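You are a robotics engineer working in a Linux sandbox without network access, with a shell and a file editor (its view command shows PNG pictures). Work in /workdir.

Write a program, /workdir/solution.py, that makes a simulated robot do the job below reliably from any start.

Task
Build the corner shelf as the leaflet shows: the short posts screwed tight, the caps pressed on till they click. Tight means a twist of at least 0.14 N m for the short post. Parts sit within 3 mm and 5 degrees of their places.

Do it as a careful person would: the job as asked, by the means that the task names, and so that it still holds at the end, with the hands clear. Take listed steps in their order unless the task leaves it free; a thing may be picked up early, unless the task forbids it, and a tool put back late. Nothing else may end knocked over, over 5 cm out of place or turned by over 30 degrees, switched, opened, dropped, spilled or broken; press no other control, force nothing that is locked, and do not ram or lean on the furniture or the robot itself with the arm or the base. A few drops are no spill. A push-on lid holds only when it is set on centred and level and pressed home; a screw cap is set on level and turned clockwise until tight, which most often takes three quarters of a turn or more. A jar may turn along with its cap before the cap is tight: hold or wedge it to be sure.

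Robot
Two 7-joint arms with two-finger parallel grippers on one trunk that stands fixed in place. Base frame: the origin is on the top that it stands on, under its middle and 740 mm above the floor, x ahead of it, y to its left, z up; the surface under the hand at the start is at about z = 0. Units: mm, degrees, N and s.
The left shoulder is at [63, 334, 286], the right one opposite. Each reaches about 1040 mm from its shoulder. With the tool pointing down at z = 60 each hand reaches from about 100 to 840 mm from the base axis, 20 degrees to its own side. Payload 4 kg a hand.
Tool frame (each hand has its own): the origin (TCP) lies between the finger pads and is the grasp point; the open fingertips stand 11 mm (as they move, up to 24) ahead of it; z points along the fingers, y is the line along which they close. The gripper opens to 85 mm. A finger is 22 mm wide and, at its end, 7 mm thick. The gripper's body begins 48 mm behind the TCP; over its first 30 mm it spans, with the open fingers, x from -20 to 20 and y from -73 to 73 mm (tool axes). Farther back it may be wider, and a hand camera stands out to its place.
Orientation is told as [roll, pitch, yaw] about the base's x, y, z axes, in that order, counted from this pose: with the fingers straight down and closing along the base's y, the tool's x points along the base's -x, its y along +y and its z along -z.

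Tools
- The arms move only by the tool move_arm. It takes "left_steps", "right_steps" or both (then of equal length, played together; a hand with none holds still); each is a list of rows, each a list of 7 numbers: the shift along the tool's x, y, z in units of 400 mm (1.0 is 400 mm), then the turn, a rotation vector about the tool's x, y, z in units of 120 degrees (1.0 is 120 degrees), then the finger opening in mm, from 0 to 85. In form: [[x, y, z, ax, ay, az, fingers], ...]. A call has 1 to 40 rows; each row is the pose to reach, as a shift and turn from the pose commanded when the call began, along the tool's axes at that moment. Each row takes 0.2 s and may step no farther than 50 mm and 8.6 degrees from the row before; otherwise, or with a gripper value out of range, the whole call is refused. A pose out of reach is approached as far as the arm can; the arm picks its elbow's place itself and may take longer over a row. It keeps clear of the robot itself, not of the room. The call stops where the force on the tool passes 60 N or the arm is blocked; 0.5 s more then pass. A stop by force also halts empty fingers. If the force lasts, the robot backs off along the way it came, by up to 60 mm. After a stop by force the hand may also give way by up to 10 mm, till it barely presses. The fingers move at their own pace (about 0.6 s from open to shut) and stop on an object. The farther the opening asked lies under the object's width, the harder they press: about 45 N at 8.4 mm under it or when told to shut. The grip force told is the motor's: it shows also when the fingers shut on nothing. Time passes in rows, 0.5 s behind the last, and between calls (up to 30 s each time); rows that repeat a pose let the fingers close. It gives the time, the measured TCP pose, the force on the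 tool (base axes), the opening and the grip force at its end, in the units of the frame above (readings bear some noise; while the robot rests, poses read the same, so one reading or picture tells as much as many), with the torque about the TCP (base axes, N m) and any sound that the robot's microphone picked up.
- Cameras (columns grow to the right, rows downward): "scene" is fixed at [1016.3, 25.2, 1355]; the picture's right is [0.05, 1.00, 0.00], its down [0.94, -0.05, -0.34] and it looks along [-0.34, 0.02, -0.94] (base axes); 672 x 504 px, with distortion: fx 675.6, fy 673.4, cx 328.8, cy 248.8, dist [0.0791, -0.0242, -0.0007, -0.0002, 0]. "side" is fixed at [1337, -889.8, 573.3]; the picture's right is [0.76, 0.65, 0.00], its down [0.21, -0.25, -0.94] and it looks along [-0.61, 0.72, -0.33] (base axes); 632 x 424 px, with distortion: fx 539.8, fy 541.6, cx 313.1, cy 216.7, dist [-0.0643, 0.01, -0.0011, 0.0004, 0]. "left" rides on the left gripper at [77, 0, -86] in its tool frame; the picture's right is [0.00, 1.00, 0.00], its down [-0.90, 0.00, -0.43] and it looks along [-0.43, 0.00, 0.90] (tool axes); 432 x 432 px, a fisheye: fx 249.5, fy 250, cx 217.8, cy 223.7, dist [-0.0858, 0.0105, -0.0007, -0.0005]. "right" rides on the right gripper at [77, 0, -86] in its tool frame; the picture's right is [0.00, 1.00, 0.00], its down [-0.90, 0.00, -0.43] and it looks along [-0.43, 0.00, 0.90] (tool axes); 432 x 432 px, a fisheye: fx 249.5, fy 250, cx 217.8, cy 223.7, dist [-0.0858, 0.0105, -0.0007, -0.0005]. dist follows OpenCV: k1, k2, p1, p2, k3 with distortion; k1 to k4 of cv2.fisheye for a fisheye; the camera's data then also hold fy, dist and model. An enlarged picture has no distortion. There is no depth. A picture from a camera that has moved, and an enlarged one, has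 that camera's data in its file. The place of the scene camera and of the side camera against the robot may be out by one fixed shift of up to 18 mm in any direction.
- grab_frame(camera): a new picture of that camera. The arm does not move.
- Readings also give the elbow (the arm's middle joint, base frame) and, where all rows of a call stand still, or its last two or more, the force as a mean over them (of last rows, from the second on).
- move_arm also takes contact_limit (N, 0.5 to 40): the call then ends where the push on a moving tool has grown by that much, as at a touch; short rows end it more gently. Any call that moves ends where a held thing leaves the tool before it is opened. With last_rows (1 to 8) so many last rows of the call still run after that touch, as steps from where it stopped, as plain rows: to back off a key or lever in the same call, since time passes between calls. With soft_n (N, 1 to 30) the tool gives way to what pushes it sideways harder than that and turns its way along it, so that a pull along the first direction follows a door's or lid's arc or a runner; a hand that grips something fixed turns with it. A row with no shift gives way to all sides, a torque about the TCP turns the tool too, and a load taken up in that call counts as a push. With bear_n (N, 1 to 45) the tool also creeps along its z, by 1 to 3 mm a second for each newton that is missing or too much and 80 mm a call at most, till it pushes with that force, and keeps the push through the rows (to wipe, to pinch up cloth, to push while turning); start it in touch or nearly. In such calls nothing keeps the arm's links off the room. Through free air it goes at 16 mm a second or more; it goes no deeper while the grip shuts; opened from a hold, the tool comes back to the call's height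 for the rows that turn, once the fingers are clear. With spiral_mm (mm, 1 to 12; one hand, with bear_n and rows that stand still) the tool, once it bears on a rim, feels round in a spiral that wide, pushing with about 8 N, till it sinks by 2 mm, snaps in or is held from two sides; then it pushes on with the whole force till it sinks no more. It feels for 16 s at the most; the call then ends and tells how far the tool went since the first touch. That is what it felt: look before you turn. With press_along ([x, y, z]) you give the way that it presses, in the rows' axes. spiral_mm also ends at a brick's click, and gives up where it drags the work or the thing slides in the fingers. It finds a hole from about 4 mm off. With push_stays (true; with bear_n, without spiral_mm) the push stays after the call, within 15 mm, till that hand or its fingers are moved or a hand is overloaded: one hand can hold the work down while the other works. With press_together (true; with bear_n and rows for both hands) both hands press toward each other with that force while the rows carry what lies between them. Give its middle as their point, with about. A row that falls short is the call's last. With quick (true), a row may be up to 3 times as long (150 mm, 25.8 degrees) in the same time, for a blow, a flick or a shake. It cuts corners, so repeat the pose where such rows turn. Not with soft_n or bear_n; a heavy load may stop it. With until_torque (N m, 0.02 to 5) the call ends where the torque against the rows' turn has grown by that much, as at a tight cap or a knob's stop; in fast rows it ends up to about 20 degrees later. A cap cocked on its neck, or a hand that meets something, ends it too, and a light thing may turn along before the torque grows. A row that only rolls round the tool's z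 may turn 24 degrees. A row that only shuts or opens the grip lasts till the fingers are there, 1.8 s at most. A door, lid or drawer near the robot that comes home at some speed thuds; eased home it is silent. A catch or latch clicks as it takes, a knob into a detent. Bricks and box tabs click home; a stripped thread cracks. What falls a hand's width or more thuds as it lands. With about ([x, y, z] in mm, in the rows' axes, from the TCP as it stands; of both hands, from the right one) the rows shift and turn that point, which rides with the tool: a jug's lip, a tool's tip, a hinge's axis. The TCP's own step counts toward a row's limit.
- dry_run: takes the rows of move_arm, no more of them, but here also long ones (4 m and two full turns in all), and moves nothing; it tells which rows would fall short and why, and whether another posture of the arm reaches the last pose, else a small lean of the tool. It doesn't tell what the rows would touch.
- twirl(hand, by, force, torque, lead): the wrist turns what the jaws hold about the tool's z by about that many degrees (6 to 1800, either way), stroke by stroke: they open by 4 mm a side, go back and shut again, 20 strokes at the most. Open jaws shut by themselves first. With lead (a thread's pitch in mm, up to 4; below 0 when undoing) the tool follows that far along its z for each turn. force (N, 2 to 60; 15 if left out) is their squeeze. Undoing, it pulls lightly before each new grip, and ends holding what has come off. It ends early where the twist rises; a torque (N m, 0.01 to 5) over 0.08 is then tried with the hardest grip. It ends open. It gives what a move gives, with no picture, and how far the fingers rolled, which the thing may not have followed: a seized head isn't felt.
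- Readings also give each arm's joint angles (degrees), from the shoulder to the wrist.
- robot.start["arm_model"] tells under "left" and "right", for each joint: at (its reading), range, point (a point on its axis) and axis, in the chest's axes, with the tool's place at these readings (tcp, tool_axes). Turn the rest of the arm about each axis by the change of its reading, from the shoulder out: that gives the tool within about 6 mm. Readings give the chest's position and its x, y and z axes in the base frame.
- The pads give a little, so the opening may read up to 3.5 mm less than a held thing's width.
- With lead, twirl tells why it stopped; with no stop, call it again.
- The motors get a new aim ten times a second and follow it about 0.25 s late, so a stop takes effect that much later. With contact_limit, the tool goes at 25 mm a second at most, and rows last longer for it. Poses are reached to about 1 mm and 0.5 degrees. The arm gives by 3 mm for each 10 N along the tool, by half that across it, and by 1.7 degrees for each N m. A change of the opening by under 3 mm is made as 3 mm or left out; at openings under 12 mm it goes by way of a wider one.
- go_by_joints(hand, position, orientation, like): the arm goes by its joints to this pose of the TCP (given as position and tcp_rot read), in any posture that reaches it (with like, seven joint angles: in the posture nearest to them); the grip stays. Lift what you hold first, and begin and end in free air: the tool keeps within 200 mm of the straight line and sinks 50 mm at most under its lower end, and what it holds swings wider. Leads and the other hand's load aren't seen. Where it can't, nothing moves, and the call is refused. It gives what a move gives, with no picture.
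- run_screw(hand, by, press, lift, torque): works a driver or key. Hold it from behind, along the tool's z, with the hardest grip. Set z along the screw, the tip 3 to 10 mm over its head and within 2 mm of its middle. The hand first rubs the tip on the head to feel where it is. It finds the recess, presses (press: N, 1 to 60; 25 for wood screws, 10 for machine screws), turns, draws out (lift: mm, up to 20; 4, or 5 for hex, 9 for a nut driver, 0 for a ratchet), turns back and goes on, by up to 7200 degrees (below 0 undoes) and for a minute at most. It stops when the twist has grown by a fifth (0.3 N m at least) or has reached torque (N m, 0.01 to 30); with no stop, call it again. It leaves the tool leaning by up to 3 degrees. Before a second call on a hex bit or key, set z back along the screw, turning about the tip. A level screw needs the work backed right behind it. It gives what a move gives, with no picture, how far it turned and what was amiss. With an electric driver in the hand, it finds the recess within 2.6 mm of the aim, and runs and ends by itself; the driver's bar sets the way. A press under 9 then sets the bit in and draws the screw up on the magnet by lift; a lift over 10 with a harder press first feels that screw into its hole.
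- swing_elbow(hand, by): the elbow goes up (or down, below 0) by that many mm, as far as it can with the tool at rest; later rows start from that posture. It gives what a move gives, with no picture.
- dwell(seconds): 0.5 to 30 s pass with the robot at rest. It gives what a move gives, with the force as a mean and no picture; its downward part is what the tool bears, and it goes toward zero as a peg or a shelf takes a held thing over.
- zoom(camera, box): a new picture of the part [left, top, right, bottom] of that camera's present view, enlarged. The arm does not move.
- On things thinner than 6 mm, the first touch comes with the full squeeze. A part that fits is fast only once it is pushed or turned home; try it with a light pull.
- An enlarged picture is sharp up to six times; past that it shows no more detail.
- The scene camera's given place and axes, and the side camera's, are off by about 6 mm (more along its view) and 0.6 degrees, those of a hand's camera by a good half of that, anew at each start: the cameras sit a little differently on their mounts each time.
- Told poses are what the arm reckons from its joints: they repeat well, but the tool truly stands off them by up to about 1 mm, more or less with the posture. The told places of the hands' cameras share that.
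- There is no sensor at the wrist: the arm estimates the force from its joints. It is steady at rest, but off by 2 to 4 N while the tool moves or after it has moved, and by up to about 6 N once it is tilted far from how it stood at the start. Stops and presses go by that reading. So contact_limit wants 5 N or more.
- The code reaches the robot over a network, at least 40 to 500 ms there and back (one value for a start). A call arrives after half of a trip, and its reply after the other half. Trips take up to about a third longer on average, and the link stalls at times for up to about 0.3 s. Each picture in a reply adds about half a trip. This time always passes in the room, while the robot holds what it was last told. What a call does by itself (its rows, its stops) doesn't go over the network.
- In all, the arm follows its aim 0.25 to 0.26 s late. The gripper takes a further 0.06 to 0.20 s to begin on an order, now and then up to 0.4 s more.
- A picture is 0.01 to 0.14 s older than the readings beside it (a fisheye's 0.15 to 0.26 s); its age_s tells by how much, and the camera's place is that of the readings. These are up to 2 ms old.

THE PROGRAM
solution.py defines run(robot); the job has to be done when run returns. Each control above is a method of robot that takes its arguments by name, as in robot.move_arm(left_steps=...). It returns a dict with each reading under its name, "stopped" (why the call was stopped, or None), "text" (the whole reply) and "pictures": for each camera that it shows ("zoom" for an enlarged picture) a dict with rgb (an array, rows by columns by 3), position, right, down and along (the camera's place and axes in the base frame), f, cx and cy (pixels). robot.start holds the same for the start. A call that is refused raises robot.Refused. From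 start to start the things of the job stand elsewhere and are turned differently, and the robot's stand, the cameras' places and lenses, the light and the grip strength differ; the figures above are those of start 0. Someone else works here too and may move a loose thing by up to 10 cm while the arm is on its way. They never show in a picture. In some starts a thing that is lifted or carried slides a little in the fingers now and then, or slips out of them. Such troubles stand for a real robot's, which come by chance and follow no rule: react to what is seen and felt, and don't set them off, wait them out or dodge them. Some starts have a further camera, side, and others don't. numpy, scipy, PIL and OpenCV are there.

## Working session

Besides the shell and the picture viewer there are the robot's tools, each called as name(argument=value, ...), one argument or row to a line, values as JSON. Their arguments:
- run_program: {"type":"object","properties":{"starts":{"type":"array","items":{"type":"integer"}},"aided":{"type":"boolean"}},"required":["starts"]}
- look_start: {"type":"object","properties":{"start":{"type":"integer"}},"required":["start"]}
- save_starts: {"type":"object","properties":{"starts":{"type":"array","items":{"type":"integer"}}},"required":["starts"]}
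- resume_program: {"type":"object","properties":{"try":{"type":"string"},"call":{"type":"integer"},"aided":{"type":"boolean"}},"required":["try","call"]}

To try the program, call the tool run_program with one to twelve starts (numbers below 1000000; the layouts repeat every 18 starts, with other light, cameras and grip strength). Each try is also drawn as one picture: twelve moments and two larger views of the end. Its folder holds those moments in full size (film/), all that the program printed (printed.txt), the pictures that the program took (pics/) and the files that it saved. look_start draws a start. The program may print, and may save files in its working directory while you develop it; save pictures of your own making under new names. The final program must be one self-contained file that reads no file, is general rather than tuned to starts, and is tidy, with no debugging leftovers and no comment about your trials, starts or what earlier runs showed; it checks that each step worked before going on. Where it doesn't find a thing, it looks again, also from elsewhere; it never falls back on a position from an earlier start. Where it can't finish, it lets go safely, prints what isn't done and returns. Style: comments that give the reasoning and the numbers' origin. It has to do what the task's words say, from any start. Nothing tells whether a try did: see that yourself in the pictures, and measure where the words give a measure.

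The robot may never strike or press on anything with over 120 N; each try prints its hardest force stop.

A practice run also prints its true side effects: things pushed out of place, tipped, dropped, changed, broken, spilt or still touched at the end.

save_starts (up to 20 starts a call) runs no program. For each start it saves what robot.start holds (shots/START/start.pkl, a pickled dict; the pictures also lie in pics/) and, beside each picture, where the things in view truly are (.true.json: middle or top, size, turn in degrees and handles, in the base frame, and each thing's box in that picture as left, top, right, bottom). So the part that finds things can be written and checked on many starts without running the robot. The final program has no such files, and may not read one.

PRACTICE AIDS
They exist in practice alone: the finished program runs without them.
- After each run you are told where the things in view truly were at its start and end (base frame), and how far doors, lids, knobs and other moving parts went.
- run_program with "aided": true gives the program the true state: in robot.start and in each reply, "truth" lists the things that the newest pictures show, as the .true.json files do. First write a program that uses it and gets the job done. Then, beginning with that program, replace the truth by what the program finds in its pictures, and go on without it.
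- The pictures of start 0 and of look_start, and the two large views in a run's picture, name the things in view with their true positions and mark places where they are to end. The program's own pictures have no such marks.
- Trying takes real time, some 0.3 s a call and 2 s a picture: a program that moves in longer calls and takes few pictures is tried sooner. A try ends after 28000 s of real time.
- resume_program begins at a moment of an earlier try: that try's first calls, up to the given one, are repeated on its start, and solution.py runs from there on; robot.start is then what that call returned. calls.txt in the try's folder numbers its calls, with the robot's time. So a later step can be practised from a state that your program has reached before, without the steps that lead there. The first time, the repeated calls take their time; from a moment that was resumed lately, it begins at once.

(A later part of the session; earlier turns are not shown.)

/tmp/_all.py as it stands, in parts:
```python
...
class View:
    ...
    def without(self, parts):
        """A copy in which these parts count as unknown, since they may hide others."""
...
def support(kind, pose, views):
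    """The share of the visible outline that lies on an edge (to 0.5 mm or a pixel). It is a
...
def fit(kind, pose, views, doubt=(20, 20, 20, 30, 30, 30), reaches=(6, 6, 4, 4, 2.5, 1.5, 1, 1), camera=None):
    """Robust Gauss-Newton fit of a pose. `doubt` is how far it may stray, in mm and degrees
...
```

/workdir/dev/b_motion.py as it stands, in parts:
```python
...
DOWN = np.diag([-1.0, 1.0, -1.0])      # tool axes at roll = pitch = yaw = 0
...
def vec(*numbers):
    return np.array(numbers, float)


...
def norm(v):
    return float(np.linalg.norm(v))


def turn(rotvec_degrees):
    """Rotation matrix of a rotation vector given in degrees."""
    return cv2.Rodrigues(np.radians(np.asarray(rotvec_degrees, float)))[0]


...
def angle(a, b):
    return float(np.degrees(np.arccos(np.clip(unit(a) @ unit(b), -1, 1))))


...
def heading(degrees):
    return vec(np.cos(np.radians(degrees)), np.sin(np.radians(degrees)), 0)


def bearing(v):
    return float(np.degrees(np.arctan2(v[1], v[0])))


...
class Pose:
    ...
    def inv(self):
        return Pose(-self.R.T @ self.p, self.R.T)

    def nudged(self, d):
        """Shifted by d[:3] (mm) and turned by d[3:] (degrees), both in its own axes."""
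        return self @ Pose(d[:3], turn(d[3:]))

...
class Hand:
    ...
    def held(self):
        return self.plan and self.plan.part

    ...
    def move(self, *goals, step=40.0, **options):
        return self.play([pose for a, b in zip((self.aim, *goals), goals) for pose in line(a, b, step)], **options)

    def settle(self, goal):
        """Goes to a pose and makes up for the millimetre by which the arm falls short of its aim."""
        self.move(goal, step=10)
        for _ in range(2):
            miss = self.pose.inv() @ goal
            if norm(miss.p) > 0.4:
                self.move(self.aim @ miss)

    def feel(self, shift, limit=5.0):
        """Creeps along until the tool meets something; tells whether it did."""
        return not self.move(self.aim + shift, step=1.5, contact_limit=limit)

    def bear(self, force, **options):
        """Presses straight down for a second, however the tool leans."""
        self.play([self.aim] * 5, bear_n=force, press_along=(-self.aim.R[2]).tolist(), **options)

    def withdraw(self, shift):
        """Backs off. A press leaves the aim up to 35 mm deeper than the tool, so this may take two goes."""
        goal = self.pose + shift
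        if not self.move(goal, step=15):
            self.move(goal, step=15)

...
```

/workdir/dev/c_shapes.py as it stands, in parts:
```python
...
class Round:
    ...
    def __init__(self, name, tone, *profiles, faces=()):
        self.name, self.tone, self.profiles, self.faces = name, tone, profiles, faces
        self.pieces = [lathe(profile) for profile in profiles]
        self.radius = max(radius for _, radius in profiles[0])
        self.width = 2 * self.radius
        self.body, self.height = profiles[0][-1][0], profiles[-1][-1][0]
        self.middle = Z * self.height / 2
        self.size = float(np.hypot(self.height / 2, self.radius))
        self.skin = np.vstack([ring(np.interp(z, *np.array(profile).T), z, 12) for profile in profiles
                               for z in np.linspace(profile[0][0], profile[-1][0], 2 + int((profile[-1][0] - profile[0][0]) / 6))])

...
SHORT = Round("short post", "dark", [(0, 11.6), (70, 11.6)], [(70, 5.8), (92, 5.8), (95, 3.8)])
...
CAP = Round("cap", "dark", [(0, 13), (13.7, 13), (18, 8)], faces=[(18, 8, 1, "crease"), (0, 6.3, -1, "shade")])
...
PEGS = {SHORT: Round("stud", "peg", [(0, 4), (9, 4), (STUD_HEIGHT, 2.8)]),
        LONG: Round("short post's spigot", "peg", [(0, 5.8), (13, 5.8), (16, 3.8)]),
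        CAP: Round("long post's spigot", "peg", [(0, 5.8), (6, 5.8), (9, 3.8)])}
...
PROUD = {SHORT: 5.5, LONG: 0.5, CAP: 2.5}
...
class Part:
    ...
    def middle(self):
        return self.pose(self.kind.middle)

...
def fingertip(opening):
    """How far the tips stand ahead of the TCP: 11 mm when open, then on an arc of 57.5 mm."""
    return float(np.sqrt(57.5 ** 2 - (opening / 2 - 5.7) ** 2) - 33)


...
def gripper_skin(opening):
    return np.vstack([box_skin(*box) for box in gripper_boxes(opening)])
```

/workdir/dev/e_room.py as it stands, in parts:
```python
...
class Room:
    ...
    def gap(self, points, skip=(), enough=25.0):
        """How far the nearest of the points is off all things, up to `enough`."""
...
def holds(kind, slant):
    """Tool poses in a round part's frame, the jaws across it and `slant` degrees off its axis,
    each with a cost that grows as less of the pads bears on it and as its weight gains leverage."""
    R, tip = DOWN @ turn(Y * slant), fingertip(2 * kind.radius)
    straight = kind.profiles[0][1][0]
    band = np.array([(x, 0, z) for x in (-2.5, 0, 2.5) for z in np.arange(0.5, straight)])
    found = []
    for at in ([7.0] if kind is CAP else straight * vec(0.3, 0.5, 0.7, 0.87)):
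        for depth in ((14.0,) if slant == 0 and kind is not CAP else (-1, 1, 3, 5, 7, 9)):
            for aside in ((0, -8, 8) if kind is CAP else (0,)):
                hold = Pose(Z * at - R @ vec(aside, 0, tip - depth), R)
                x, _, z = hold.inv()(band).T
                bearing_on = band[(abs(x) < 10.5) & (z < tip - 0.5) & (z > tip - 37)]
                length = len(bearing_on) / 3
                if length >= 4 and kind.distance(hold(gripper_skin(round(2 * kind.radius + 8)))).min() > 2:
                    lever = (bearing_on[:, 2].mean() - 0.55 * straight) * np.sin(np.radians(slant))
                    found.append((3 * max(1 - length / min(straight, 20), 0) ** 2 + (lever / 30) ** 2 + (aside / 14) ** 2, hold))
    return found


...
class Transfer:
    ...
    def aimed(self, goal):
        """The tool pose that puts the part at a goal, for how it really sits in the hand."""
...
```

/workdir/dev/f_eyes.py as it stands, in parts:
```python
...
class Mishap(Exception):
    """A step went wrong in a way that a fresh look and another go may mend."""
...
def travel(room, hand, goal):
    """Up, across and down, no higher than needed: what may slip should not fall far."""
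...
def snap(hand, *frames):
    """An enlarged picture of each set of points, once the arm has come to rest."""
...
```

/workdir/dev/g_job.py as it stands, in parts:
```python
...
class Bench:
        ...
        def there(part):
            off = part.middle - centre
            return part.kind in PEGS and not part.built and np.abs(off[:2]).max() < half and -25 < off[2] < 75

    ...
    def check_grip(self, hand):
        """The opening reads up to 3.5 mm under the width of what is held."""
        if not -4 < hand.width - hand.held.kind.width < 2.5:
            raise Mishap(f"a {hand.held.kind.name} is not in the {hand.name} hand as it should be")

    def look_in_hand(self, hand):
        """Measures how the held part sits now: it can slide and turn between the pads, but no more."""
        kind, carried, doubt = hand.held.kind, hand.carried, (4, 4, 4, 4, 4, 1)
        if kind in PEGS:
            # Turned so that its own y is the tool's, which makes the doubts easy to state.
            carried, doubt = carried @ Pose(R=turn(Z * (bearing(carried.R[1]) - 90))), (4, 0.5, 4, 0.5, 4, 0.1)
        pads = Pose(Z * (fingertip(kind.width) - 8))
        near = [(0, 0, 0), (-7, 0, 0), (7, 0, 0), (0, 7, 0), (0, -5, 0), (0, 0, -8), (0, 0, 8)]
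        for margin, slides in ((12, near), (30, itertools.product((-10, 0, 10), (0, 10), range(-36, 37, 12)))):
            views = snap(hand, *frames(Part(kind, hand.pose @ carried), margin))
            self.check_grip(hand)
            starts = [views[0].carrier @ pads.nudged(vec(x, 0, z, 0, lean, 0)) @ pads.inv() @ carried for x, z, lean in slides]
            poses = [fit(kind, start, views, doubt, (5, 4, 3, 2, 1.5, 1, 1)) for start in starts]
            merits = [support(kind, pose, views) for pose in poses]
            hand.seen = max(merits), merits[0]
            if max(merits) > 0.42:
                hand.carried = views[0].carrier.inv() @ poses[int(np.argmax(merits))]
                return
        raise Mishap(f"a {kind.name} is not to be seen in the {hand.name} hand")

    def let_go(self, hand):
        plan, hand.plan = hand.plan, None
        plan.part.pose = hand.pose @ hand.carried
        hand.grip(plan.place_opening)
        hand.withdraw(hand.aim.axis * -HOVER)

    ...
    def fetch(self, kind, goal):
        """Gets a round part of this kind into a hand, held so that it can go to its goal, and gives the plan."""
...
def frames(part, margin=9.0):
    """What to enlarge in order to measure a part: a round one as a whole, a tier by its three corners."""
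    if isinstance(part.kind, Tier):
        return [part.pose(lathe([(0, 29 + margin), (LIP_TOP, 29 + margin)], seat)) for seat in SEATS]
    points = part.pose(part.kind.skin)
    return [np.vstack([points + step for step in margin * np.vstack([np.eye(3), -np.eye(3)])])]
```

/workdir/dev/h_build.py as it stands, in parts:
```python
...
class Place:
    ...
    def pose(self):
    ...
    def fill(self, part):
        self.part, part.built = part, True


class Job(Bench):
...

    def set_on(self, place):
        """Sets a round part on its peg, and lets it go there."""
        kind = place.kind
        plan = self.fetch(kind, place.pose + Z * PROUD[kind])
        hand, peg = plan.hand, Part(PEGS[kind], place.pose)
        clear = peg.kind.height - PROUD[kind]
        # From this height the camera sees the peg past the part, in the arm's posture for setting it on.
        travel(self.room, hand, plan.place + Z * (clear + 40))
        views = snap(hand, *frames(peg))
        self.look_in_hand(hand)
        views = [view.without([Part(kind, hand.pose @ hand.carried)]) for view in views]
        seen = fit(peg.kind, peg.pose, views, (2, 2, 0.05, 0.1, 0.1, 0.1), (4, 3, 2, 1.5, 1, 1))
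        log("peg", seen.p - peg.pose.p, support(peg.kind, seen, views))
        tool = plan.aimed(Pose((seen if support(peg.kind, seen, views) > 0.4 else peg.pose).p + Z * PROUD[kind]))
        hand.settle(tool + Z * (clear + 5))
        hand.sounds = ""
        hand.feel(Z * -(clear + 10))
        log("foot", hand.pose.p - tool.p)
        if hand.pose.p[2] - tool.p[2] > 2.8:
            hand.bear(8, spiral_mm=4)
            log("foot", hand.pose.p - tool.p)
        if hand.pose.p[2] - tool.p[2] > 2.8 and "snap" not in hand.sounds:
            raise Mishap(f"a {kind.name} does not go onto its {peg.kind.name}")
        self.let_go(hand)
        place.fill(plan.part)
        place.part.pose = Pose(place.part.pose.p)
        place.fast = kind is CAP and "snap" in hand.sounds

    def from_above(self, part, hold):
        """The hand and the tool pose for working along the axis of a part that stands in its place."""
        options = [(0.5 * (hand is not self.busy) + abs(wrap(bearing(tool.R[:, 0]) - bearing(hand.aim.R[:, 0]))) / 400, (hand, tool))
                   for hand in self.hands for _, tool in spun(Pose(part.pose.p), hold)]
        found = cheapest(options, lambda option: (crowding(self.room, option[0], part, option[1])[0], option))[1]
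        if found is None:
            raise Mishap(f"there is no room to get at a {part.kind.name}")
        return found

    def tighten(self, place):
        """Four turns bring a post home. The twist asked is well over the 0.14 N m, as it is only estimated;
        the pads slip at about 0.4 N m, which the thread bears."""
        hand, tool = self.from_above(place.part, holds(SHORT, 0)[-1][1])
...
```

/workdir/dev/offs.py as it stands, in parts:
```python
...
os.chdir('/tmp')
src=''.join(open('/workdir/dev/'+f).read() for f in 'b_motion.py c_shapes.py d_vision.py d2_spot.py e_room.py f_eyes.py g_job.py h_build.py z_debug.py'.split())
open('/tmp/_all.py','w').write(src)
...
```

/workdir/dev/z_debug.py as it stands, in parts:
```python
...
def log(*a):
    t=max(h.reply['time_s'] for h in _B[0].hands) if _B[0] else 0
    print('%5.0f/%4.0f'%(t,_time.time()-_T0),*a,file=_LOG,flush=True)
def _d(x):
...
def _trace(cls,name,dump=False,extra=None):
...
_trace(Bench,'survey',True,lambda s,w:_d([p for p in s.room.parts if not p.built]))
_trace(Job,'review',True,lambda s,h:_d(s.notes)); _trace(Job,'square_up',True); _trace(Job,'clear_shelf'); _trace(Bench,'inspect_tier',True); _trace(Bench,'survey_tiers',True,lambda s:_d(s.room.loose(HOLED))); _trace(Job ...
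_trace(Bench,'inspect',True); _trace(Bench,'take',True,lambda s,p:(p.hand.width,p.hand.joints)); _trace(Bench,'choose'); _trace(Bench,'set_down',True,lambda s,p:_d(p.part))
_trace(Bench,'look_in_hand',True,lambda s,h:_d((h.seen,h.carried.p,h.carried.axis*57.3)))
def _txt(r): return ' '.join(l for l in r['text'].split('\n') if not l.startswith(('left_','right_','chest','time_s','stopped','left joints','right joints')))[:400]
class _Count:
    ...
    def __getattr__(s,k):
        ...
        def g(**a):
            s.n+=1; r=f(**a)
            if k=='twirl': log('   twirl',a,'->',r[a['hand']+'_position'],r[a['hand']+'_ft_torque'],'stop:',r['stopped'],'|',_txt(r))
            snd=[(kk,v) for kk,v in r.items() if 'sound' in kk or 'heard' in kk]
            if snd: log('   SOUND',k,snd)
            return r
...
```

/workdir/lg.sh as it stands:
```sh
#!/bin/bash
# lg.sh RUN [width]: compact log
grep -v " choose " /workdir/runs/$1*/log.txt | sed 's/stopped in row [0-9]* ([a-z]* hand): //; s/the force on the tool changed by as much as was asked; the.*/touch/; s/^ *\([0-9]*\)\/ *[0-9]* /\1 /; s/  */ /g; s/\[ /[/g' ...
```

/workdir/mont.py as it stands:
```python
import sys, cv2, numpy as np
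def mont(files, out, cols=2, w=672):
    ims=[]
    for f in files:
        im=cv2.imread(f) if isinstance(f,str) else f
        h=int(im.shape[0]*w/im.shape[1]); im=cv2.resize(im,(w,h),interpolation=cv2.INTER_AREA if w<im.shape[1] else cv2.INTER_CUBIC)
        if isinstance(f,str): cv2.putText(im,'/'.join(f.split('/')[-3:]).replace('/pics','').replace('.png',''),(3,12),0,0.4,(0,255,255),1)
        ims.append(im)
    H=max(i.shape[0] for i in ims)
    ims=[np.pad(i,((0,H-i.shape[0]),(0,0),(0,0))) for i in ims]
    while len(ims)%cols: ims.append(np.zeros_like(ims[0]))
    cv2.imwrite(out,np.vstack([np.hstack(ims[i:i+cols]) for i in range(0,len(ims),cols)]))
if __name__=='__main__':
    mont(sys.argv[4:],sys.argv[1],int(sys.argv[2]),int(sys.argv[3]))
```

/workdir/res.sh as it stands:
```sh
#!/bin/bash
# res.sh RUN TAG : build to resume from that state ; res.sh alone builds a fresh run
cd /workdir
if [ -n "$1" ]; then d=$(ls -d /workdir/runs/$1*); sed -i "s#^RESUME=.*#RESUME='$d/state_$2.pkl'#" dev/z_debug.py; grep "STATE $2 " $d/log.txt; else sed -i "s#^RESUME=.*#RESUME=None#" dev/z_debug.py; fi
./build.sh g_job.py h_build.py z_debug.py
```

```bash
cd /workdir; ./lg.sh 019_start5 260 | sed -n '/WORK 3/,$p' | grep -vE " inspect \[|look_in_hand|STATE" | cut -c1-250; tail -30 runs/019_start5/printed.txt
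```

```text
678 === WORK 3 short post
724 approach [right, S[630.3 -235.6 11.6] t90 b-87, P[630.7 -237.8 34.8] lean0 cam-87, 32.20] => None S[630.3 -235.6 11.6] t90 b-87 #22 (15s)
727 take [right P[630.4 -237.1 34.8] lean0 cam-87 -> P[485.4 105.6 50. ] lean0 cam180 open 32/37] => None (23.7, array([24. , 51. , 28.7, 76. , -25.8, 59.3, -77.8])) (18s)
746 set_down [right P[630.4 -237.1 34.8] lean0 cam-87 -> P[485.4 105.6 50. ] lean0 cam180 open 32/37] => None S[486.5 105.4 29.6] t90 b180 (22s)
789 approach [right, S[486.8 106.1 26.8] t90 b180, P[484.9 106.8 41.8] lean45 cam-0, 37.20] => None S[486.8 106.1 26.8] t90 b180 #25 (16s)
792 take [right P[484.2 106.3 41.8] lean45 cam-0 -> P[347.9 57.5 87.3] lean45 cam-60 open 37/37] => None (23.7, array([54. , 49.9, -16.8, 98.5, 86.1, 51.6, -133.1])) (21s)
801 peg [-1.1 -0.4 0. ] 0.8986957145483349
809 foot [0.5 -0.2 -0.4]
812 set_on [short post] => None (145s)
824 approach [right, S[339.8 70.9 85.3] t0 b131, P[339.6 70.1 108.2] lean0 cam-60, 37.20] => None S[339.8 70.9 85.3] t0 b131 #27 (9s)
824 twirl {'hand': 'right', 'by': 1800, 'force': 20, 'torque': 0.2, 'lead': 1.25} -> [339.8, 69.9, 108.4] [0.0, 0.21, -0.1] stop: None | fingers rolled: 810.0 strokes: 6
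886 twirl {'hand': 'right', 'by': 1800, 'force': 20, 'torque': 0.2, 'lead': 1.25} -> [340.3, 69.2, 108.3] [-0.22, -0.15, -0.08] stop: the twist at the wrist rose to the torque asked for | fingers rolled: 605.0 strokes: 6
948 twirl {'hand': 'right', 'by': 45, 'force': 20, 'torque': 0.22, 'lead': 1.25} -> [340.4, 69.6, 108.3] [-0.11, -0.01, -0.06] stop: the twist at the wrist rose to the torque asked for | fingers rolled: 2.0 strokes: 2
972 review [right] => None [[0.76, [3.2 -1.4 -0.4], [0.2 -0.2 0.8]], [0.52, [-0.7 0.6 0.9], 0.77], [0.66, [0. -0.1 0.4], 0.38], [0.60, [0.5 -0. 0.8], 0.10]] #28 (9s)
972 === WORK 4 holed tier
996 approach [left, B[388. 1.5 31.7] t0 b1, P[389.2 -68.6 58.7] lean0 cam1, 19.00] => None B[388. 1.5 31.7] t0 b1 #29 (16s)
1003 square_up [] => None (28s)
1013 review [left] => None [[0.79, [-2.2 -0.8 -1.1], [0.4 -0.1 -0.2]], [0.52, [-0.8 0.6 0.8], 0.75], [0.68, [-0.1 0.2 -0. ], 0.41], [0.65, [0.3 0.1 0.7], 0.10]] #30 (9s)
1023 inspect_tier [[387.1 256.2 50.1], [40.8 20.8]] => H[387. 256.8 49.2] t1 b-0 #31 (9s)
1039 approach [left, H[386.8 256.3 48.9] t0 b-0, P[386.9 187.5 76.6] lean1 cam-0, 19.00] => None H[386.8 256.3 48.9] t0 b-0 #32 (12s)
1042 take [left P[388.2 187.4 76.3] lean0 cam-0 -> P[384.7 -69. 138.2] lean0 cam-0 open 19/19] => None (4.8, array([23.8, 22.7, 0.8, 119.3, -1.1, 37.8, -21.8])) (17s)
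1061 tier off 0.8619848690737919
1076 review [left] => None [[0.85, [-0.6 0.1 -0.7], [0.1 0.1 -0.4]], [0.00, [0. -0. 0.], 0.01], [0.00, [0. 0. 0.], 0.00], [0.00, [0. -0. 0.], 0.00]] #35 (10s)
1076 === WORK 5 long post
1104 approach [left, L[550. 349. 72.] t0 b50, P[550. 348. 92.2] lean0 cam-138, 37.80] => None L[550. 349. 72.] t0 b50 #37 (10s)
1108 take [left P[550. 349. 92.2] lean0 cam-138 -> P[338.5 -45.2 188.5] lean0 cam179 open 38/38] => None (23.0, array([-15.6, 36.8, -21. , 91.8, 15.3, 54.3, 127.1])) (14s)
1116 peg [-0.4 -0.6 -0. ] 0.6623497168499547
1124 foot [0.3 0.7 2.9]
1142 play left {'bear_n': 8, 'spiral_mm': 4} 5 goal [334.6 -45.1 188.9] at [335.1 -44.7 188.4] F [2.9 1.9 7.3] w 23.0 T [1. 0.7 0.7] stop: | the left tool went since the first touch: [0.5, 0.6, -0.4]
1142 foot [0.8 1.1 2.4]
1146 play left {} 4 goal [332.5 -44.4 233.6] at [332.7 -43.1 229.5] F [-0.6 1.6 -2.8] w 37.8 T [-2.7 -1.6 -0.9] stop: | 
1147 set_on [long post] => None (106s)
1156 review [left] => None [[0.84, [1.3 0.3 -0.7], [0.1 0. 0.2]], [0.81, [-0. 0.2 -0.5], 0.15], [0.00, [0. -0. 0.], 0.00], [0.00, [-0. -0. -0.], 0.00]] #39 (10s)
1156 === WORK 6 long post
1195 play left {} 1 goal [551.7 284.2 116.9] at [549.6 283.9 114.1] F [0.6 0.7 0.1] w 37.8 T [-2.7 1.2 -1.6] stop: | 
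1198 approach [left, L[550.2 284.2 71.9] t0 b-142, P[549.7 284.5 92.1] lean0 cam-144, 37.80] => None L[550.2 284.2 71.9] t0 b-142 #41 (14s)
1202 take [left P[550.2 284.2 92.1] lean0 cam-144 -> P[454.6 -46. 188.5] lean0 cam179 open 38/38] => None (24.0, array([-18.9, 41.4, -40.2, 91.4, 30.3, 58.2, 114.2])) (19s)
1209 peg [-1.2 -0.3 -0. ] 0.6014896894346211
1218 foot [0.2 0.1 2.5]
1221 set_on [long post] => None (62s)
1230 review [left] => None [[0.84, [0.1 0.1 -1. ], [0.1 -0.1 0. ]], [0.87, [0. 0.1 0.1], 0.13], [0.89, [0.2 0.2 0.5], 0.12], [0.00, [0. -0. 0.], 0.00]] #43 (10s)
1230 === WORK 7 long post
1256 approach [left, L[549.7 219.3 71.9] t0 b-164, P[549.7 219.4 92. ] lean0 cam-164, 37.80] => None L[549.7 219.3 71.9] t0 b-164 #45 (9s)
1260 take [left P[551.3 218.7 93.2] lean0 cam-164 -> P[340.9 70.3 188.5] lean0 cam179 open 38/38] => None (23.0, array([-13.8, 44.4, -45.9, 89.2, 35.1, 61. , 122.8])) (14s)
1266 peg [-1.4 0. -0. ] 0.5854031187873605
1275 foot [-0.7 -0.2 3.1]
1293 play left {'bear_n': 8, 'spiral_mm': 4} 5 goal [334.3 70.1 189.5] at [335.4 71.3 188.8] F [3.5 -4.1 6.9] w 23.0 T [-4.6 -2.8 -1.1] stop: | the left tool went since the first touch: [0.6, 1.4, -0.5]
1293 foot [0.4 1. 2.4]
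1296 play left {} 4 goal [331.9 71.2 233.6] at [331. 75.7 229.4] F [0.6 -0.7 -1.6] w 37.8 T [0. 0. -1.7] stop: | 
1297 set_on [long post] => None (107s)
1307 review [left] => None [[0.85, [5.2 -1.3 -0.7], [0.1 0. 2.2]], [0.81, [0.1 0.2 -0.4], 0.20], [0.87, [-0. 0.4 0.7], 0.14], [0.95, [-0.3 0.7 0.6], 0.03]] #47 (10s)
1307 === WORK 8 holed tier
1328 review [right] => None [[0.88, [-0.3 -0.4 -0.6], [0.1 -0.1 0. ]], [0.86, [0.1 0.3 0.9], 0.17], [0.88, [-0.1 0.4 0.8], 0.10], [0.94, [-0.3 0.6 1. ], 0.10]] #48 (11s)
1339 inspect_tier [[385.7 -254.6 47.5], [38.1 18.1]] => H[386.9 -253.3 50.1] t0 b-0 #49 (9s)
1355 approach [right, H[386.6 -254.3 49.6] t0 b-0, P[386.7 -322.7 77.3] lean0 cam-0, 19.00] => None H[386.6 -254.3 49.6] t0 b-0 #50 (12s)
1358 take [right P[384.7 -324.3 77.6] lean0 cam-0 -> P[390.3 -67.4 242.7] lean0 cam2 open 19/19] => None (4.8, array([22.7, 20.8, 27.7, 125.5, -16. , 36.8, 16.1])) (17s)
1376 tier off 0.8110609809499463
1392 review [right] => None [[0.73, [-0.5 1.3 -0.1], [-0.2 0.1 -0.5]], [0.06, [0. -0.2 0.7], 0.16], [0.07, [0.1 0.6 -0.2], 0.45], [0.05, [0.1 0.4 0.1], 0.27]] #53 (11s)
1392 === WORK 9 cap
1477 approach [right, C[562.1 -97.4 24.1] t0 b-13, P[562.2 -95.2 48.3] lean15 cam85, 40] => None C[562.1 -97.4 24.1] t0 b-13 #55 (26s)
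1480 take [right P[563.7 -94.7 48.8] lean16 cam85 -> P[344.2 -43.3 251.6] lean15 cam46 open 40/31] => None (25.3, array([13. , 43. , -6.6, 88.8, -14. , 43.7, 77.4])) (32s)
1488 peg [0. 0.6 -0. ] 0.47268762358462035
1495 foot [0.5 0.3 5.9]
1513 play right {'bear_n': 8, 'spiral_mm': 4} 5 goal [344.4 -42.3 257. ] at [345.1 -40.9 257.1] F [0. 1. 6.8] w 25.3 T [-3.9 1.1 -1. ] stop: | the right tool went since the first touch: [0.0, 0.6, 0.0]
1513 foot [1.2 1.7 6. ]
1513 set_on [cap] => RAISED (241s)
1513 TROUBLE Mishap("a cap does not go onto its long post's spigot") 
1516 play right {} 4 goal [345.1 -40.9 287.1] at [345.3 -39.2 282.7] F [0.3 0.8 -3.6] w 25.3 T [-0.7 -0.8 -0.7] stop: | 
1531 set_down [right P[344.2 -43.3 251.6] lean15 cam46 -> P[563.7 -94.7 48.8] lean16 cam85 open 31/40] => None C[564.7 -96.6 24.3] t1 b-124 (23s)
1542 survey_tiers [] => None [] #58 (4s)
1542 clear_shelf [] => None (0s)
1555 review [right] => None [[0.84, [1.1 -0.7 -0.9], [-0. -0. 0.2]], [0.07, [0. -0.1 1.2], 0.09], [0.06, [-0.2 0.1 -0.5], 0.17], [0.05, [-0.1 0. 0.1], 0.09]] #59 (11s)
1561 survey [cap] => None [C[487.7 -147.1 23.9] t0 b-30, C[581.7 100.4 24.3] t0 b16, C[564.7 -96.6 24.3] t1 b-124] #60 (10s)
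1561 === WORK 9 cap
1605 set_on [cap] => RAISED (88s)
1605 TROUBLE Mishap('a cap is no longer where it was') 
1619 survey_tiers [] => None [] #62 (4s)
1619 clear_shelf [] => None (0s)
1633 review [right] => None [[0.85, [0.1 -0. -0.9], [0.1 -0. 0. ]], [0.07, [-0.1 -0.1 1.9], 0.14], [0.07, [-0.1 0.2 -1.3], 0.20], [0.06, [-0.1 -0. 0.1], 0.10]] #63 (10s)
1657 survey [cap] => None [C[487.7 -147.1 23.9] t0 b-30, C[581.7 100.4 24.3] t0 b16, C[564.6 -95.5 24.1] t0 b-164] (20s)
1657 === WORK 9 cap
1733 play left {} 16 goal [572.5 95.5 92. ] at [569. 93.7 91.3] F [-0.2 0.4 1.2] w 40.6 T [-1.3 0.6 -0.4] stop: | 
1738 jump [P[572.5 95.5 400. ] lean0 cam-151] => None [19.4 39.9 -17.5 32.9 11.8 108.2 122. ] (1s)
1750 approach [left, C[581.6 100.8 24.3] t0 b-61, P[582.7 101.1 48.5] lean15 cam-151, 40] => None C[581.6 100.8 24.3] t0 b-61 #66 (24s)
1753 take [left P[583. 101.2 48.2] lean15 cam-151 -> P[345.3 -43.9 251.6] lean15 cam-134 open 40/31] => None (25.9, array([24.7, 43.8, -10. , 87.2, 28.9, 45.5, 100. ])) (29s)
1760 peg [-0.8 0.3 -0. ] 0.5928853257713629
1768 foot [-0.3 -0.1 -1. ]
1771 set_on [cap] => None (157s)
1781 play left {'bear_n': 12} 5 goal [343.9 -45.2 258.6] at [344.6 -45.1 258.3] F [-0.2 1. 12.8] w 0.0 T [-3. -0.2 -0.8] stop: | 
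1783 play left {'bear_n': 20} 5 goal [343.9 -45.2 258.6] at [344.8 -45.5 258.1] F [-0.4 1. 19.5] w 0.0 T [-2.8 0.2 -0.6] stop: | 
1783 SOUND move_arm [('heard', 'snap')]
1785 play left {'bear_n': 28} 5 goal [343.9 -45.2 258.6] at [345.3 -46.5 256.9] F [-0.6 2. 26.9] w 0.0 T [-1.3 0.7 -1.3] stop: | heard: snap
1785 press snap [1.9 -1.9 -2.6]
1786 play left {} 4 goal [345.3 -46.5 301.9] at [345.3 -45.8 285.2] F [0.8 0.4 -1.1] w 0.0 T [-1.8 0.6 -0.4] stop: | 
1799 review [left] => None [[0.81, [-0.8 0.2 -0.7], [-0. 0.1 0.1]], [0.81, [-0.1 0.2 0.3], 0.33], [0.06, [-0.1 -0.2 0.4], 0.23], [0.06, [0.1 0.1 -0.5], 0.12]] #68 (13s)
1799 === WORK 10 cap
1840 approach [right, C[564.8 -95.3 24.1] t0 b-105, P[564.8 -95.4 43.1] lean0 cam-125, 40] => None C[564.8 -95.3 24.1] t0 b-105 #70 (17s)
1843 take [right P[563.6 -95. 42.4] lean0 cam-125 -> P[458.6 -41.6 246.4] lean0 cam-88 open 40/40] => None (25.3, array([49.6, 53.4, 48.4, 81. , -41.9, 64.7, -119.7])) (22s)
1850 peg [0. 0.2 0. ] 0.467958274116656
1858 foot [-0.3 -0. -0.9]
1861 set_on [cap] => None (68s)
1870 SOUND move_arm [('heard', 'snap')]
1872 play right {'bear_n': 12} 5 goal [458.7 -41.3 258.6] at [458.7 -41.4 257.1] F [-2.1 -0.3 12.4] w 0.0 T [-1.5 -0.5 0.2] stop: | heard: snap
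1872 press snap [0.6 0.2 -2.5]
1874 play right {} 4 goal [458.7 -41.4 302.1] at [457.4 -41.8 293.2] F [-3.6 2.2 -2.7] w 0.0 T [-4. -4.5 -0.7] stop: | 
1888 review [right] => None [[0.82, [1.1 -0.6 -1.2], [0.2 0. 0.1]], [0.71, [-0.2 0.1 -0.2], 0.28], [0.82, [-0.1 0.1 -0.6], 0.60], [0.06, [-0.1 -0.1 -0.1], 0.10]] #72 (18s)
1888 === WORK 11 cap
1920 approach [right, C[487.5 -146.4 23.9] t0 b72, P[487.9 -146.6 43. ] lean0 cam-92, 40] => None C[487.5 -146.4 23.9] t0 b72 #74 (16s)
1924 take [right P[487.2 -146.4 43. ] lean0 cam-91 -> P[341.4 69.8 246.4] lean0 cam-178 open 40/40] => None (25.6, array([39.8, 38.5, 25.8, 100.7, -22.4, 46.3, -94.5])) (23s)
1938 peg [-1.3 -0.1 -0. ] 0.6741291614825556
1946 foot [0.5 -0. -1.4]
1949 set_on [cap] => None (75s)
1958 play right {'bear_n': 12} 5 goal [340.5 70. 258.1] at [341. 71. 257.7] F [-1.1 -0.7 12.3] w 0.0 T [-1.3 0.1 -0.4] stop: | 
1958 SOUND move_arm [('heard', 'snap')]
1960 play right {'bear_n': 20} 5 goal [340.5 70. 258.1] at [340.9 71.7 256.7] F [-1.5 -0.4 19.7] w 0.0 T [-3.1 -0.4 0.3] stop: | heard: snap
1960 press snap [0.4 1.9 -2.5]
1962 play right {} 4 goal [340.9 71.7 301.7] at [340.5 71.5 287.6] F [-1.6 -0.1 -4.3] w 0.0 T [-0.2 -2.8 0.9] stop: | 
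1976 review [right] => None [[0.81, [-0.2 0.7 -1.6], [0.3 -0.1 -0.1]], [0.70, [-0.3 -0.2 -0.6], 0.09], [0.82, [-0.1 -0.1 -0.9], 0.37], [0.72, [-0.4 -0.3 0. ], 0.23]] #76 (15s)
1984 END
```

```bash
cd /workdir/runs; python3 ../mont.py /tmp/m.png 2 860 019_start5/dbg/038*.jpg 019_start5/dbg/056*.jpg 019_start5/dbg/018*.jpg 019_start0/dbg/020*.jpg 019_start5/dbg/067*.jpg 019_start9/dbg/018*.jpg
```

```text
(no output)
```

View /tmp/m.png

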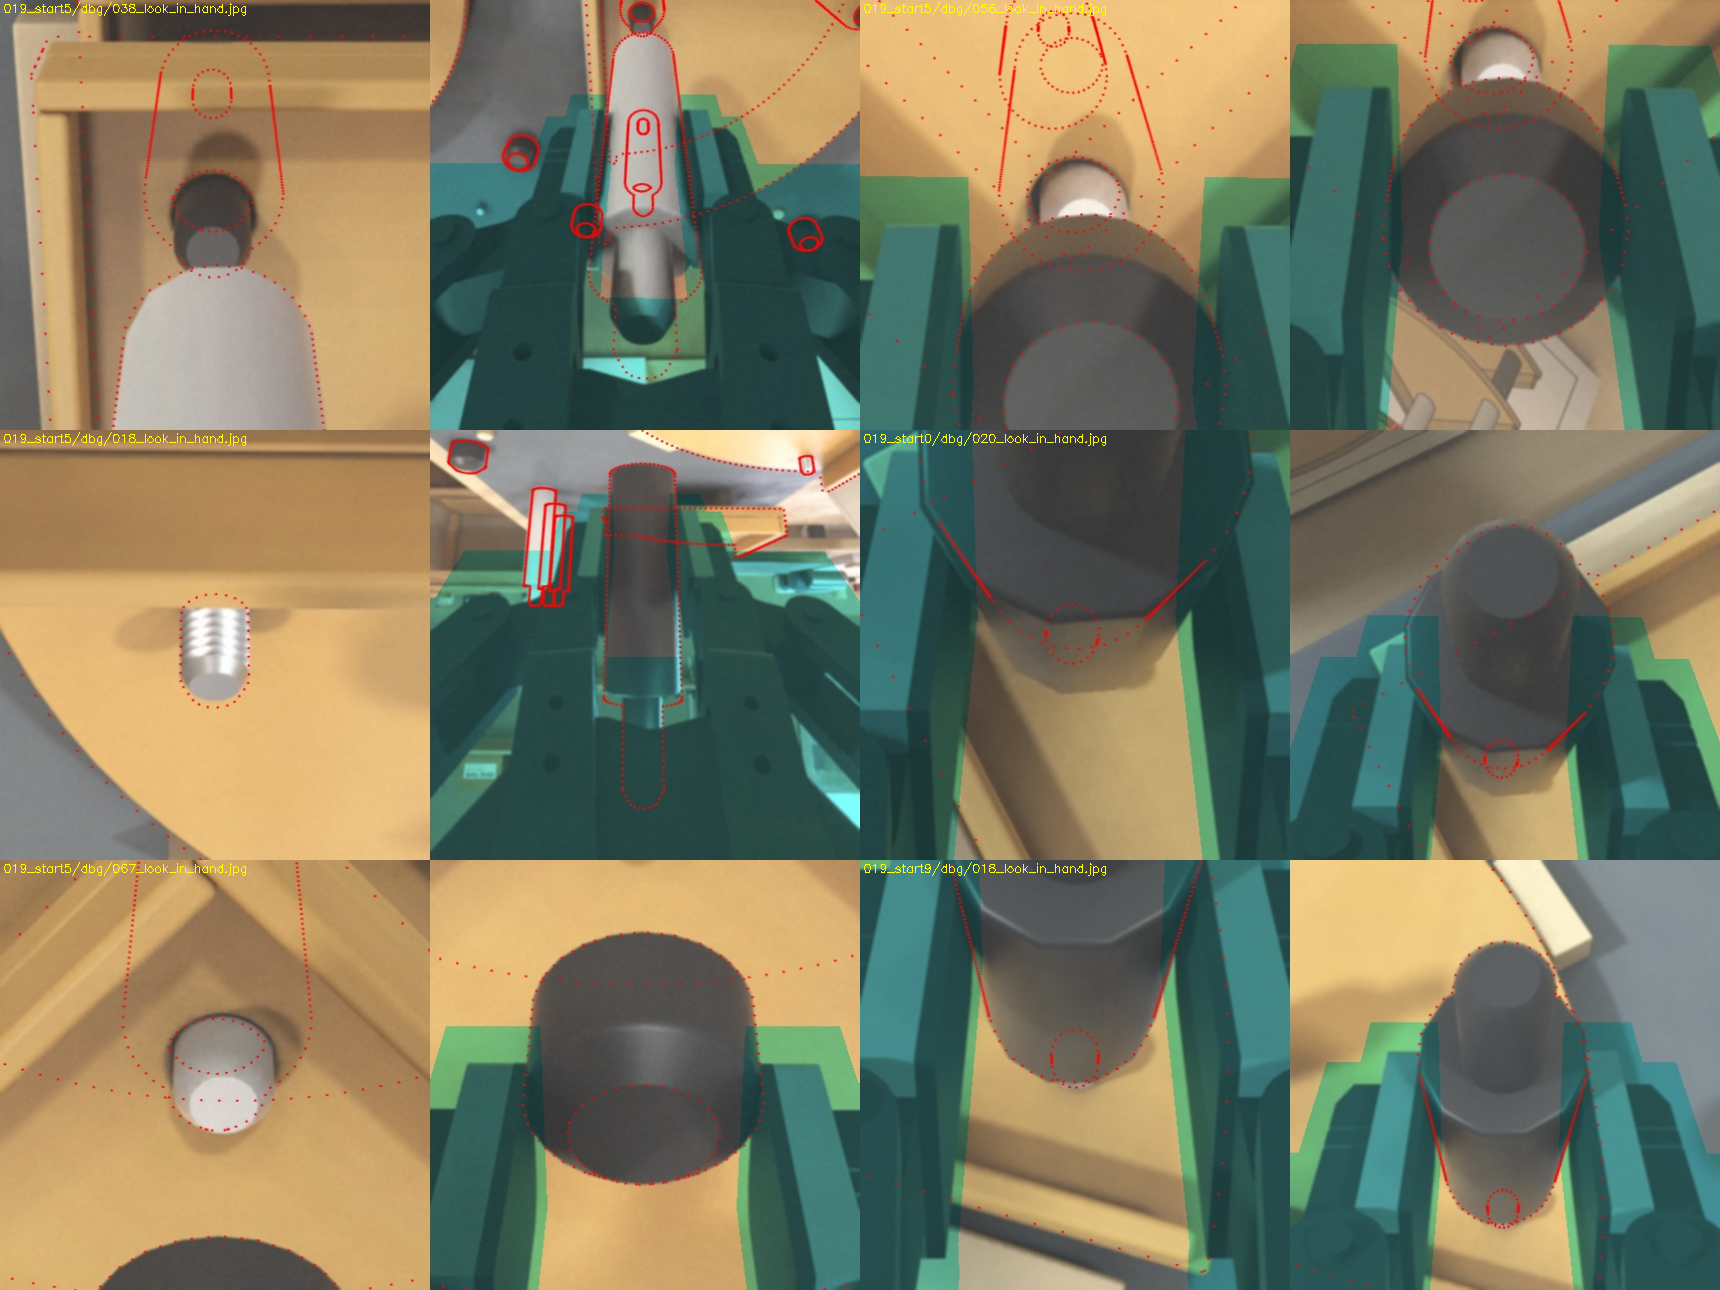

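View /workdir/runs/019_start9/film.png

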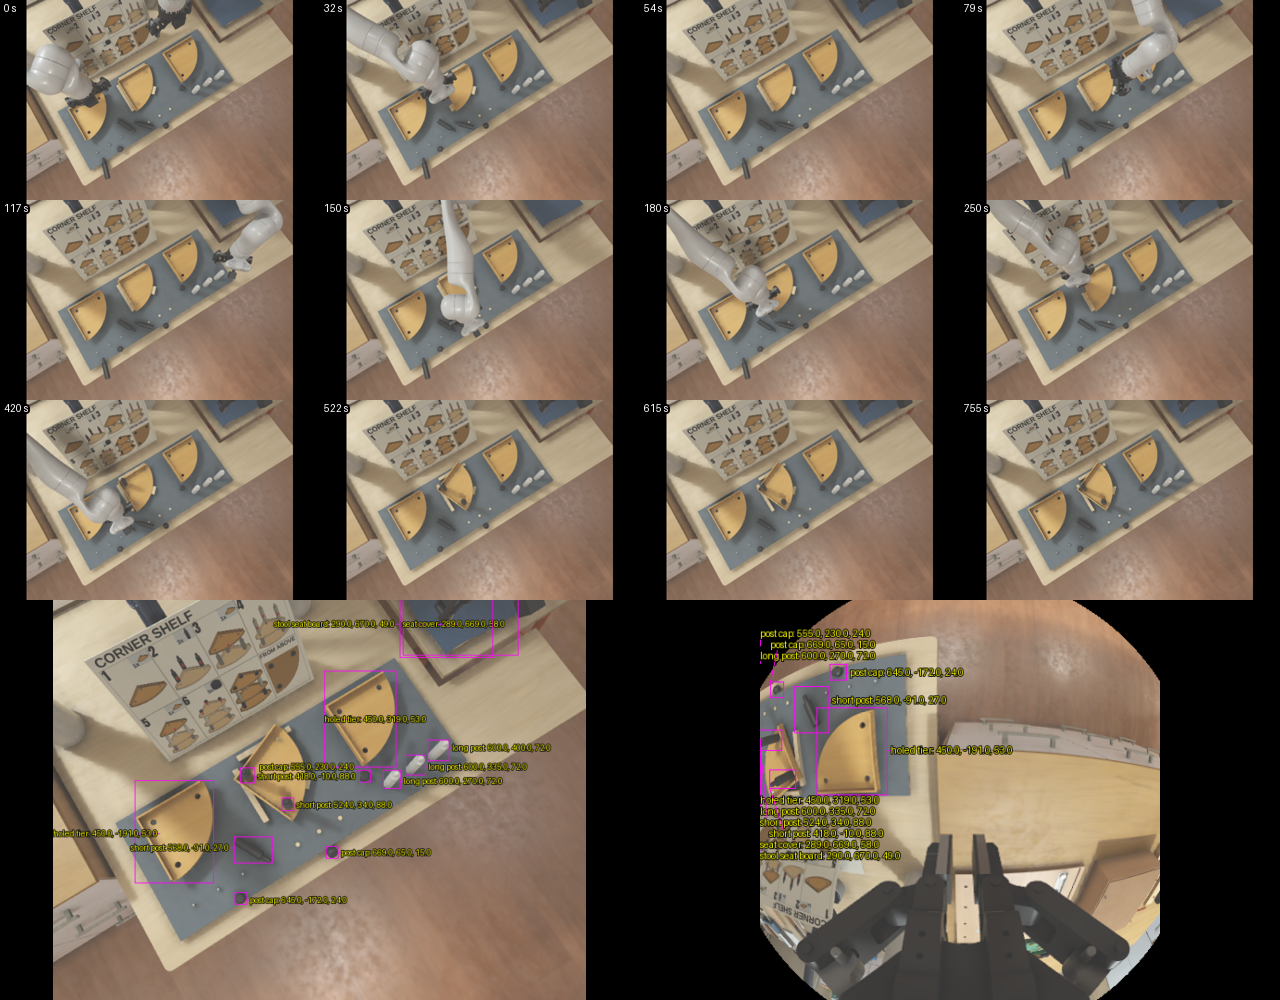

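```bash
cd /workdir/dev; python3 - <<'EOF'
import re
s=open('g_job.py').read()
a=s.index('    def look_in_hand'); b=s.index('    def let_go')
s=s[:a]+'''    def look_in_hand(self, hand):
        """Measures how the held part sits now: it can slide and turn between the pads, but no more.
        One camera tells its depth only to some 3 mm, so the pose in which it was gripped stands
        unless the picture clearly speaks against it."""
        kind, carried, doubt = hand.held.kind, hand.carried, vec(4, 4, 4, 4, 4, 1)
        if kind in PEGS:
            # Turned so that its own y is the tool's, which makes the doubts easy to state.
            carried, doubt = carried @ Pose(R=turn(Z * (bearing(carried.R[1]) - 90))), vec(4, 0.5, 4, 0.5, 4, 0.1)
        pads = Pose(Z * (fingertip(kind.width) - 8))
        near = [(0, 0, 0), (-7, 0, 0), (7, 0, 0), (0, 7, 0), (0, -5, 0), (0, 0, -8), (0, 0, 8)]
        for margin, slides in ((12, near), (30, itertools.product((-10, 0, 10), (0, 10), range(-36, 37, 12)))):
            views = snap(hand, *frames(Part(kind, hand.pose @ carried), margin))
            self.check_grip(hand)
            tool = views[0].carrier
            starts = [tool @ pads.nudged(vec(x, 0, z, 0, lean, 0)) @ pads.inv() @ carried for x, z, lean in slides]
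            poses = [fit(kind, tool @ carried, views, np.minimum(doubt, 0.3), (2, 1.5, 1, 1))]
            poses += [fit(kind, start, views, doubt, (5, 4, 3, 2, 1.5, 1, 1)) for start in starts]
            merits = [support(kind, pose, views) + 0.17 * (pose is poses[0]) for pose in poses]
            hand.seen = tool @ carried, poses, merits
            if max(merits) > 0.42:
                hand.carried = tool.inv() @ poses[int(np.argmax(merits))]
                return
        raise Mishap(f"a {kind.name} is not to be seen in the {hand.name} hand")

'''+s[b:]
open('g_job.py','w').write(s)

s=open('h_build.py').read()
a=s.index('    def set_on'); b=s.index('    def from_above')
s=s[:a]+'''    def set_on(self, place):
        """Sets a round part on its peg, and lets it go there."""
        kind = place.kind
        plan = self.fetch(kind, place.pose + Z * PROUD[kind])
        hand, peg = plan.hand, Part(PEGS[kind], place.pose)
        # From this height the camera sees the peg past the part, in the arm's posture for setting it on.
        travel(self.room, hand, plan.place + Z * (peg.kind.height + 36))
        views = snap(hand, *frames(peg))
        self.look_in_hand(hand)
        views = [view.without([Part(kind, hand.pose @ hand.carried)]) for view in views]
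        seen = fit(peg.kind, peg.pose, views, (2, 2, 0.05, 0.1, 0.1, 0.1), (4, 3, 2, 1.5, 1, 1))
        log("peg", seen.p - peg.pose.p, support(peg.kind, seen, views), _true(seen.p))
        tool = plan.aimed(Pose((seen if support(peg.kind, seen, views) > 0.4 else peg.pose).p))
        tool = tool + Z * self.sound_out(hand, place, tool)
        hand.settle(tool + Z * (peg.kind.height + 4))
        hand.sounds = ""
        hand.feel(Z * -(peg.kind.height + 7))

        def on_peg():
            log("foot", hand.pose.p - tool.p)
            return "snap" in hand.sounds or hand.pose.p[2] - tool.p[2] < (PROUD[kind] + peg.kind.straight) / 2

        for width in (4, 7):
            if not on_peg():
                hand.bear(8, spiral_mm=width)
        # A thread takes hold at once and would bring the tier along, so a short post is not lifted again.
        if not on_peg() and kind is not SHORT:
            raise Mishap(f"a {kind.name} does not go onto its {peg.kind.name}")
        self.let_go(hand)
        place.fill(plan.part)
        place.part.pose = Pose((*place.part.middle[:2], place.pose.p[2] + PROUD[kind]))
        place.fast = kind is CAP and "snap" in hand.sounds

    def sound_out(self, hand, place, tool):
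        """Touches the tier beside the peg with the held part, and tells how much higher than reckoned the tool then is.
        On and in the peg differ by as little as 4 mm, which pictures alone cannot tell."""
        inward, clear = bearing(place.on.part.middle - place.pose.p), PEGS[place.kind].height + 8
        gripper = tool(gripper_skin(round(hand.width)))
        aside = max((heading(inward + way) * 25 for way in (0, -20, 20, -40, 40)),
                    key=lambda shift: self.room.gap(gripper + shift, [hand.held], 12))
        hand.move(tool + aside + Z * (clear + 12), step=15)
        if not hand.feel(Z * -(clear + 12 + 15)):
            raise Mishap(f"a {place.kind.name} does not meet the tier")
        high = hand.pose.p[2] - tool.p[2]
        log("plate", high)
        hand.withdraw(Z * clear)
        return high

'''+s[b:]
open('h_build.py','w').write(s)

s=open('c_shapes.py').read()
s=s.replace('''        self.body, self.height = profiles[0][-1][0], profiles[-1][-1][0]
''','''        self.straight, self.body, self.height = profiles[0][1][0], profiles[0][-1][0], profiles[-1][-1][0]
''')
open('c_shapes.py','w').write(s)
s=open('e_room.py').read()
s=s.replace('''    R, tip = DOWN @ turn(Y * slant), fingertip(2 * kind.radius)
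    straight = kind.profiles[0][1][0]
''','''    R, tip, straight = DOWN @ turn(Y * slant), fingertip(kind.width), kind.straight
''')
open('e_room.py','w').write(s)

s=open('z_debug.py').read()
s=s.replace('''_trace(Bench,'look_in_hand',True,lambda s,h:_d((h.seen,h.carried.p,h.carried.axis*57.3)))''','''_TRUTH=[]
def _true(p,name=None):
    c=[t for t in _TRUTH if 'centre' in t and (name is None or name.split()[-1] in t['name']) and 'tier' not in t['name'] or name and 'holed' in name and 'holed' in t['name']]
    if not c: return ''
    t=min(c,key=lambda t:norm((np.array(t['centre'])-p)*(1,1,1 if name else 0.1)))
    return 'TRUE-%s %s t%s y%s'%(t['name'][0],np.array(t['centre'])-p,t.get('tilt'),t.get('yaw'))
def _inhand(s,h):
    prior,poses,m=h.seen; k=h.held.kind; j=1+int(np.argmax(m[1:])); mid=k.middle if k in PEGS else vec(85,85,12.5)
    return 'steady %.2f wide %.2f %s | prior t%.0f %s | steady %s | wide %s t%.0f'%(m[0]-0.17,m[j],'SLID' if m[j]>m[0] else '',angle(prior.axis,Z),_true(prior(mid),k.name),poses[0](mid)-prior(mid),poses[j](mid)-prior(mid),angle(poses[j].axis,Z))
_trace(Bench,'look_in_hand',True,_inhand)''')
s=s.replace('''            if k=='twirl':''','''            if r.get('truth') and k=='zoom': _TRUTH[:]=r['truth']
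            if k=='twirl':''')
s=s.replace("lambda s,h,p,*a:_d(p))","lambda s,h,p,*a:_d(p)+' '+_true(p.middle,p.kind.name))")
open('z_debug.py','w').write(s)
EOF
cd ..; ./res.sh; grep -n "STATE" runs/019_start5/log.txt | tr '\n' ' '
```

```text
16:  205/ 171 STATE c102 call 102 34:  442/ 480 STATE c154 call 154 53:  678/ 785 STATE c205 call 205 75:  972/1151 STATE c280 call 280 87: 1076/1268 STATE c348 call 348 104: 1156/1383 STATE c385 call 385 118: 1230/1455 STATE c424 call 424 133: 1307/1572 STATE c463 call 463 143: 1392/1666 STATE c518 call 518 159: 1513/1908 STATE f544 call 544 167: 1561/1974 STATE c578 call 578 175: 1605/2061 STATE f584 call 584 181: 1657/2104 STATE c615 call 615 203: 1799/2307 STATE c665 call 665 220: 1888/2414 STATE c713 call 713 237: 1976/2531 STATE f760 call 760 
```

```bash
cd /workdir; sed -n 167,182p runs/019_start5/log.txt | cut -c1-220; ls runs/019_start5/dbg | grep 06[014]
```

```text
 1561/1974 STATE c578 call 578
 1561/1974 === WORK 9 cap
 1561/1994 choose [C[ 487.7 -147.1   23.9] t0 b-30, P[344.4 -44.8 218.3] lean180 cam1] => [4.84, right P[ 487.6 -145.9   48.2] lean15 cam92 -> P[345.3 -43.9 251.6] lean15 cam46 open 40/31, True]   (20s)
 1561/2014 choose [C[581.7 100.4  24.3] t0 b16, P[344.4 -44.8 218.3] lean180 cam1] => [4.80, left P[582.8 101.   48.5] lean15 cam28 -> P[345.3 -43.9 251.6] lean15 cam46 open 40/31, True]   (20s)
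 1561/2035 choose [C[564.7 -96.6  24.3] t1 b-124, P[344.4 -44.8 218.3] lean180 cam1] => [4.67, right P[572.4 -85.6  42.7] lean14 cam55 -> P[353.8 -34.9 245.5] lean15 cam46 open 40/31, True]   (21s)
 1605/2061 inspect [[564.7 -96.6  14.8], 25] => []  #61 (26s)
 1605/2061 set_on [cap] => RAISED   (88s)
 1605/2061 TROUBLE Mishap('a cap is no longer where it was') 
 1605/2061 STATE f584 call 584
 1619/2074 survey_tiers [] => None [] #62 (4s)
 1619/2074 clear_shelf [] => None   (0s)
 1633/2084 review [right] => None [[0.85, [ 0.1 -0.  -0.9], [ 0.1 -0.   0. ]], [0.07, [-0.1 -0.1  1.9], 0.14], [0.07, [-0.1  0.2 -1.3], 0.20], [0.06, [-0.1 -0.   0.1], 0.10]] #63 (10s)
 1657/2104 inspect [[566.7 -95.4  14.8], 45.00] => [C[564.6 -95.5  24.1] t0 b-164]  #64 (10s)
 1657/2104 survey [cap] => None [C[ 487.7 -147.1   23.9] t0 b-30, C[581.7 100.4  24.3] t0 b16, C[564.6 -95.5  24.1] t0 b-164]  (20s)
 1657/2104 STATE c615 call 615
 1657/2104 === WORK 9 cap
060_survey.jpg
060_survey.pkl
061_inspect.jpg
061_inspect.pkl
064_inspect.jpg
064_inspect.pkl
```

```bash
cd /workdir/runs; python3 ../mont.py /tmp/m.png 2 860 019_start5/dbg/061*.jpg 019_start5/dbg/054*.jpg
```

```text
(no output)
```

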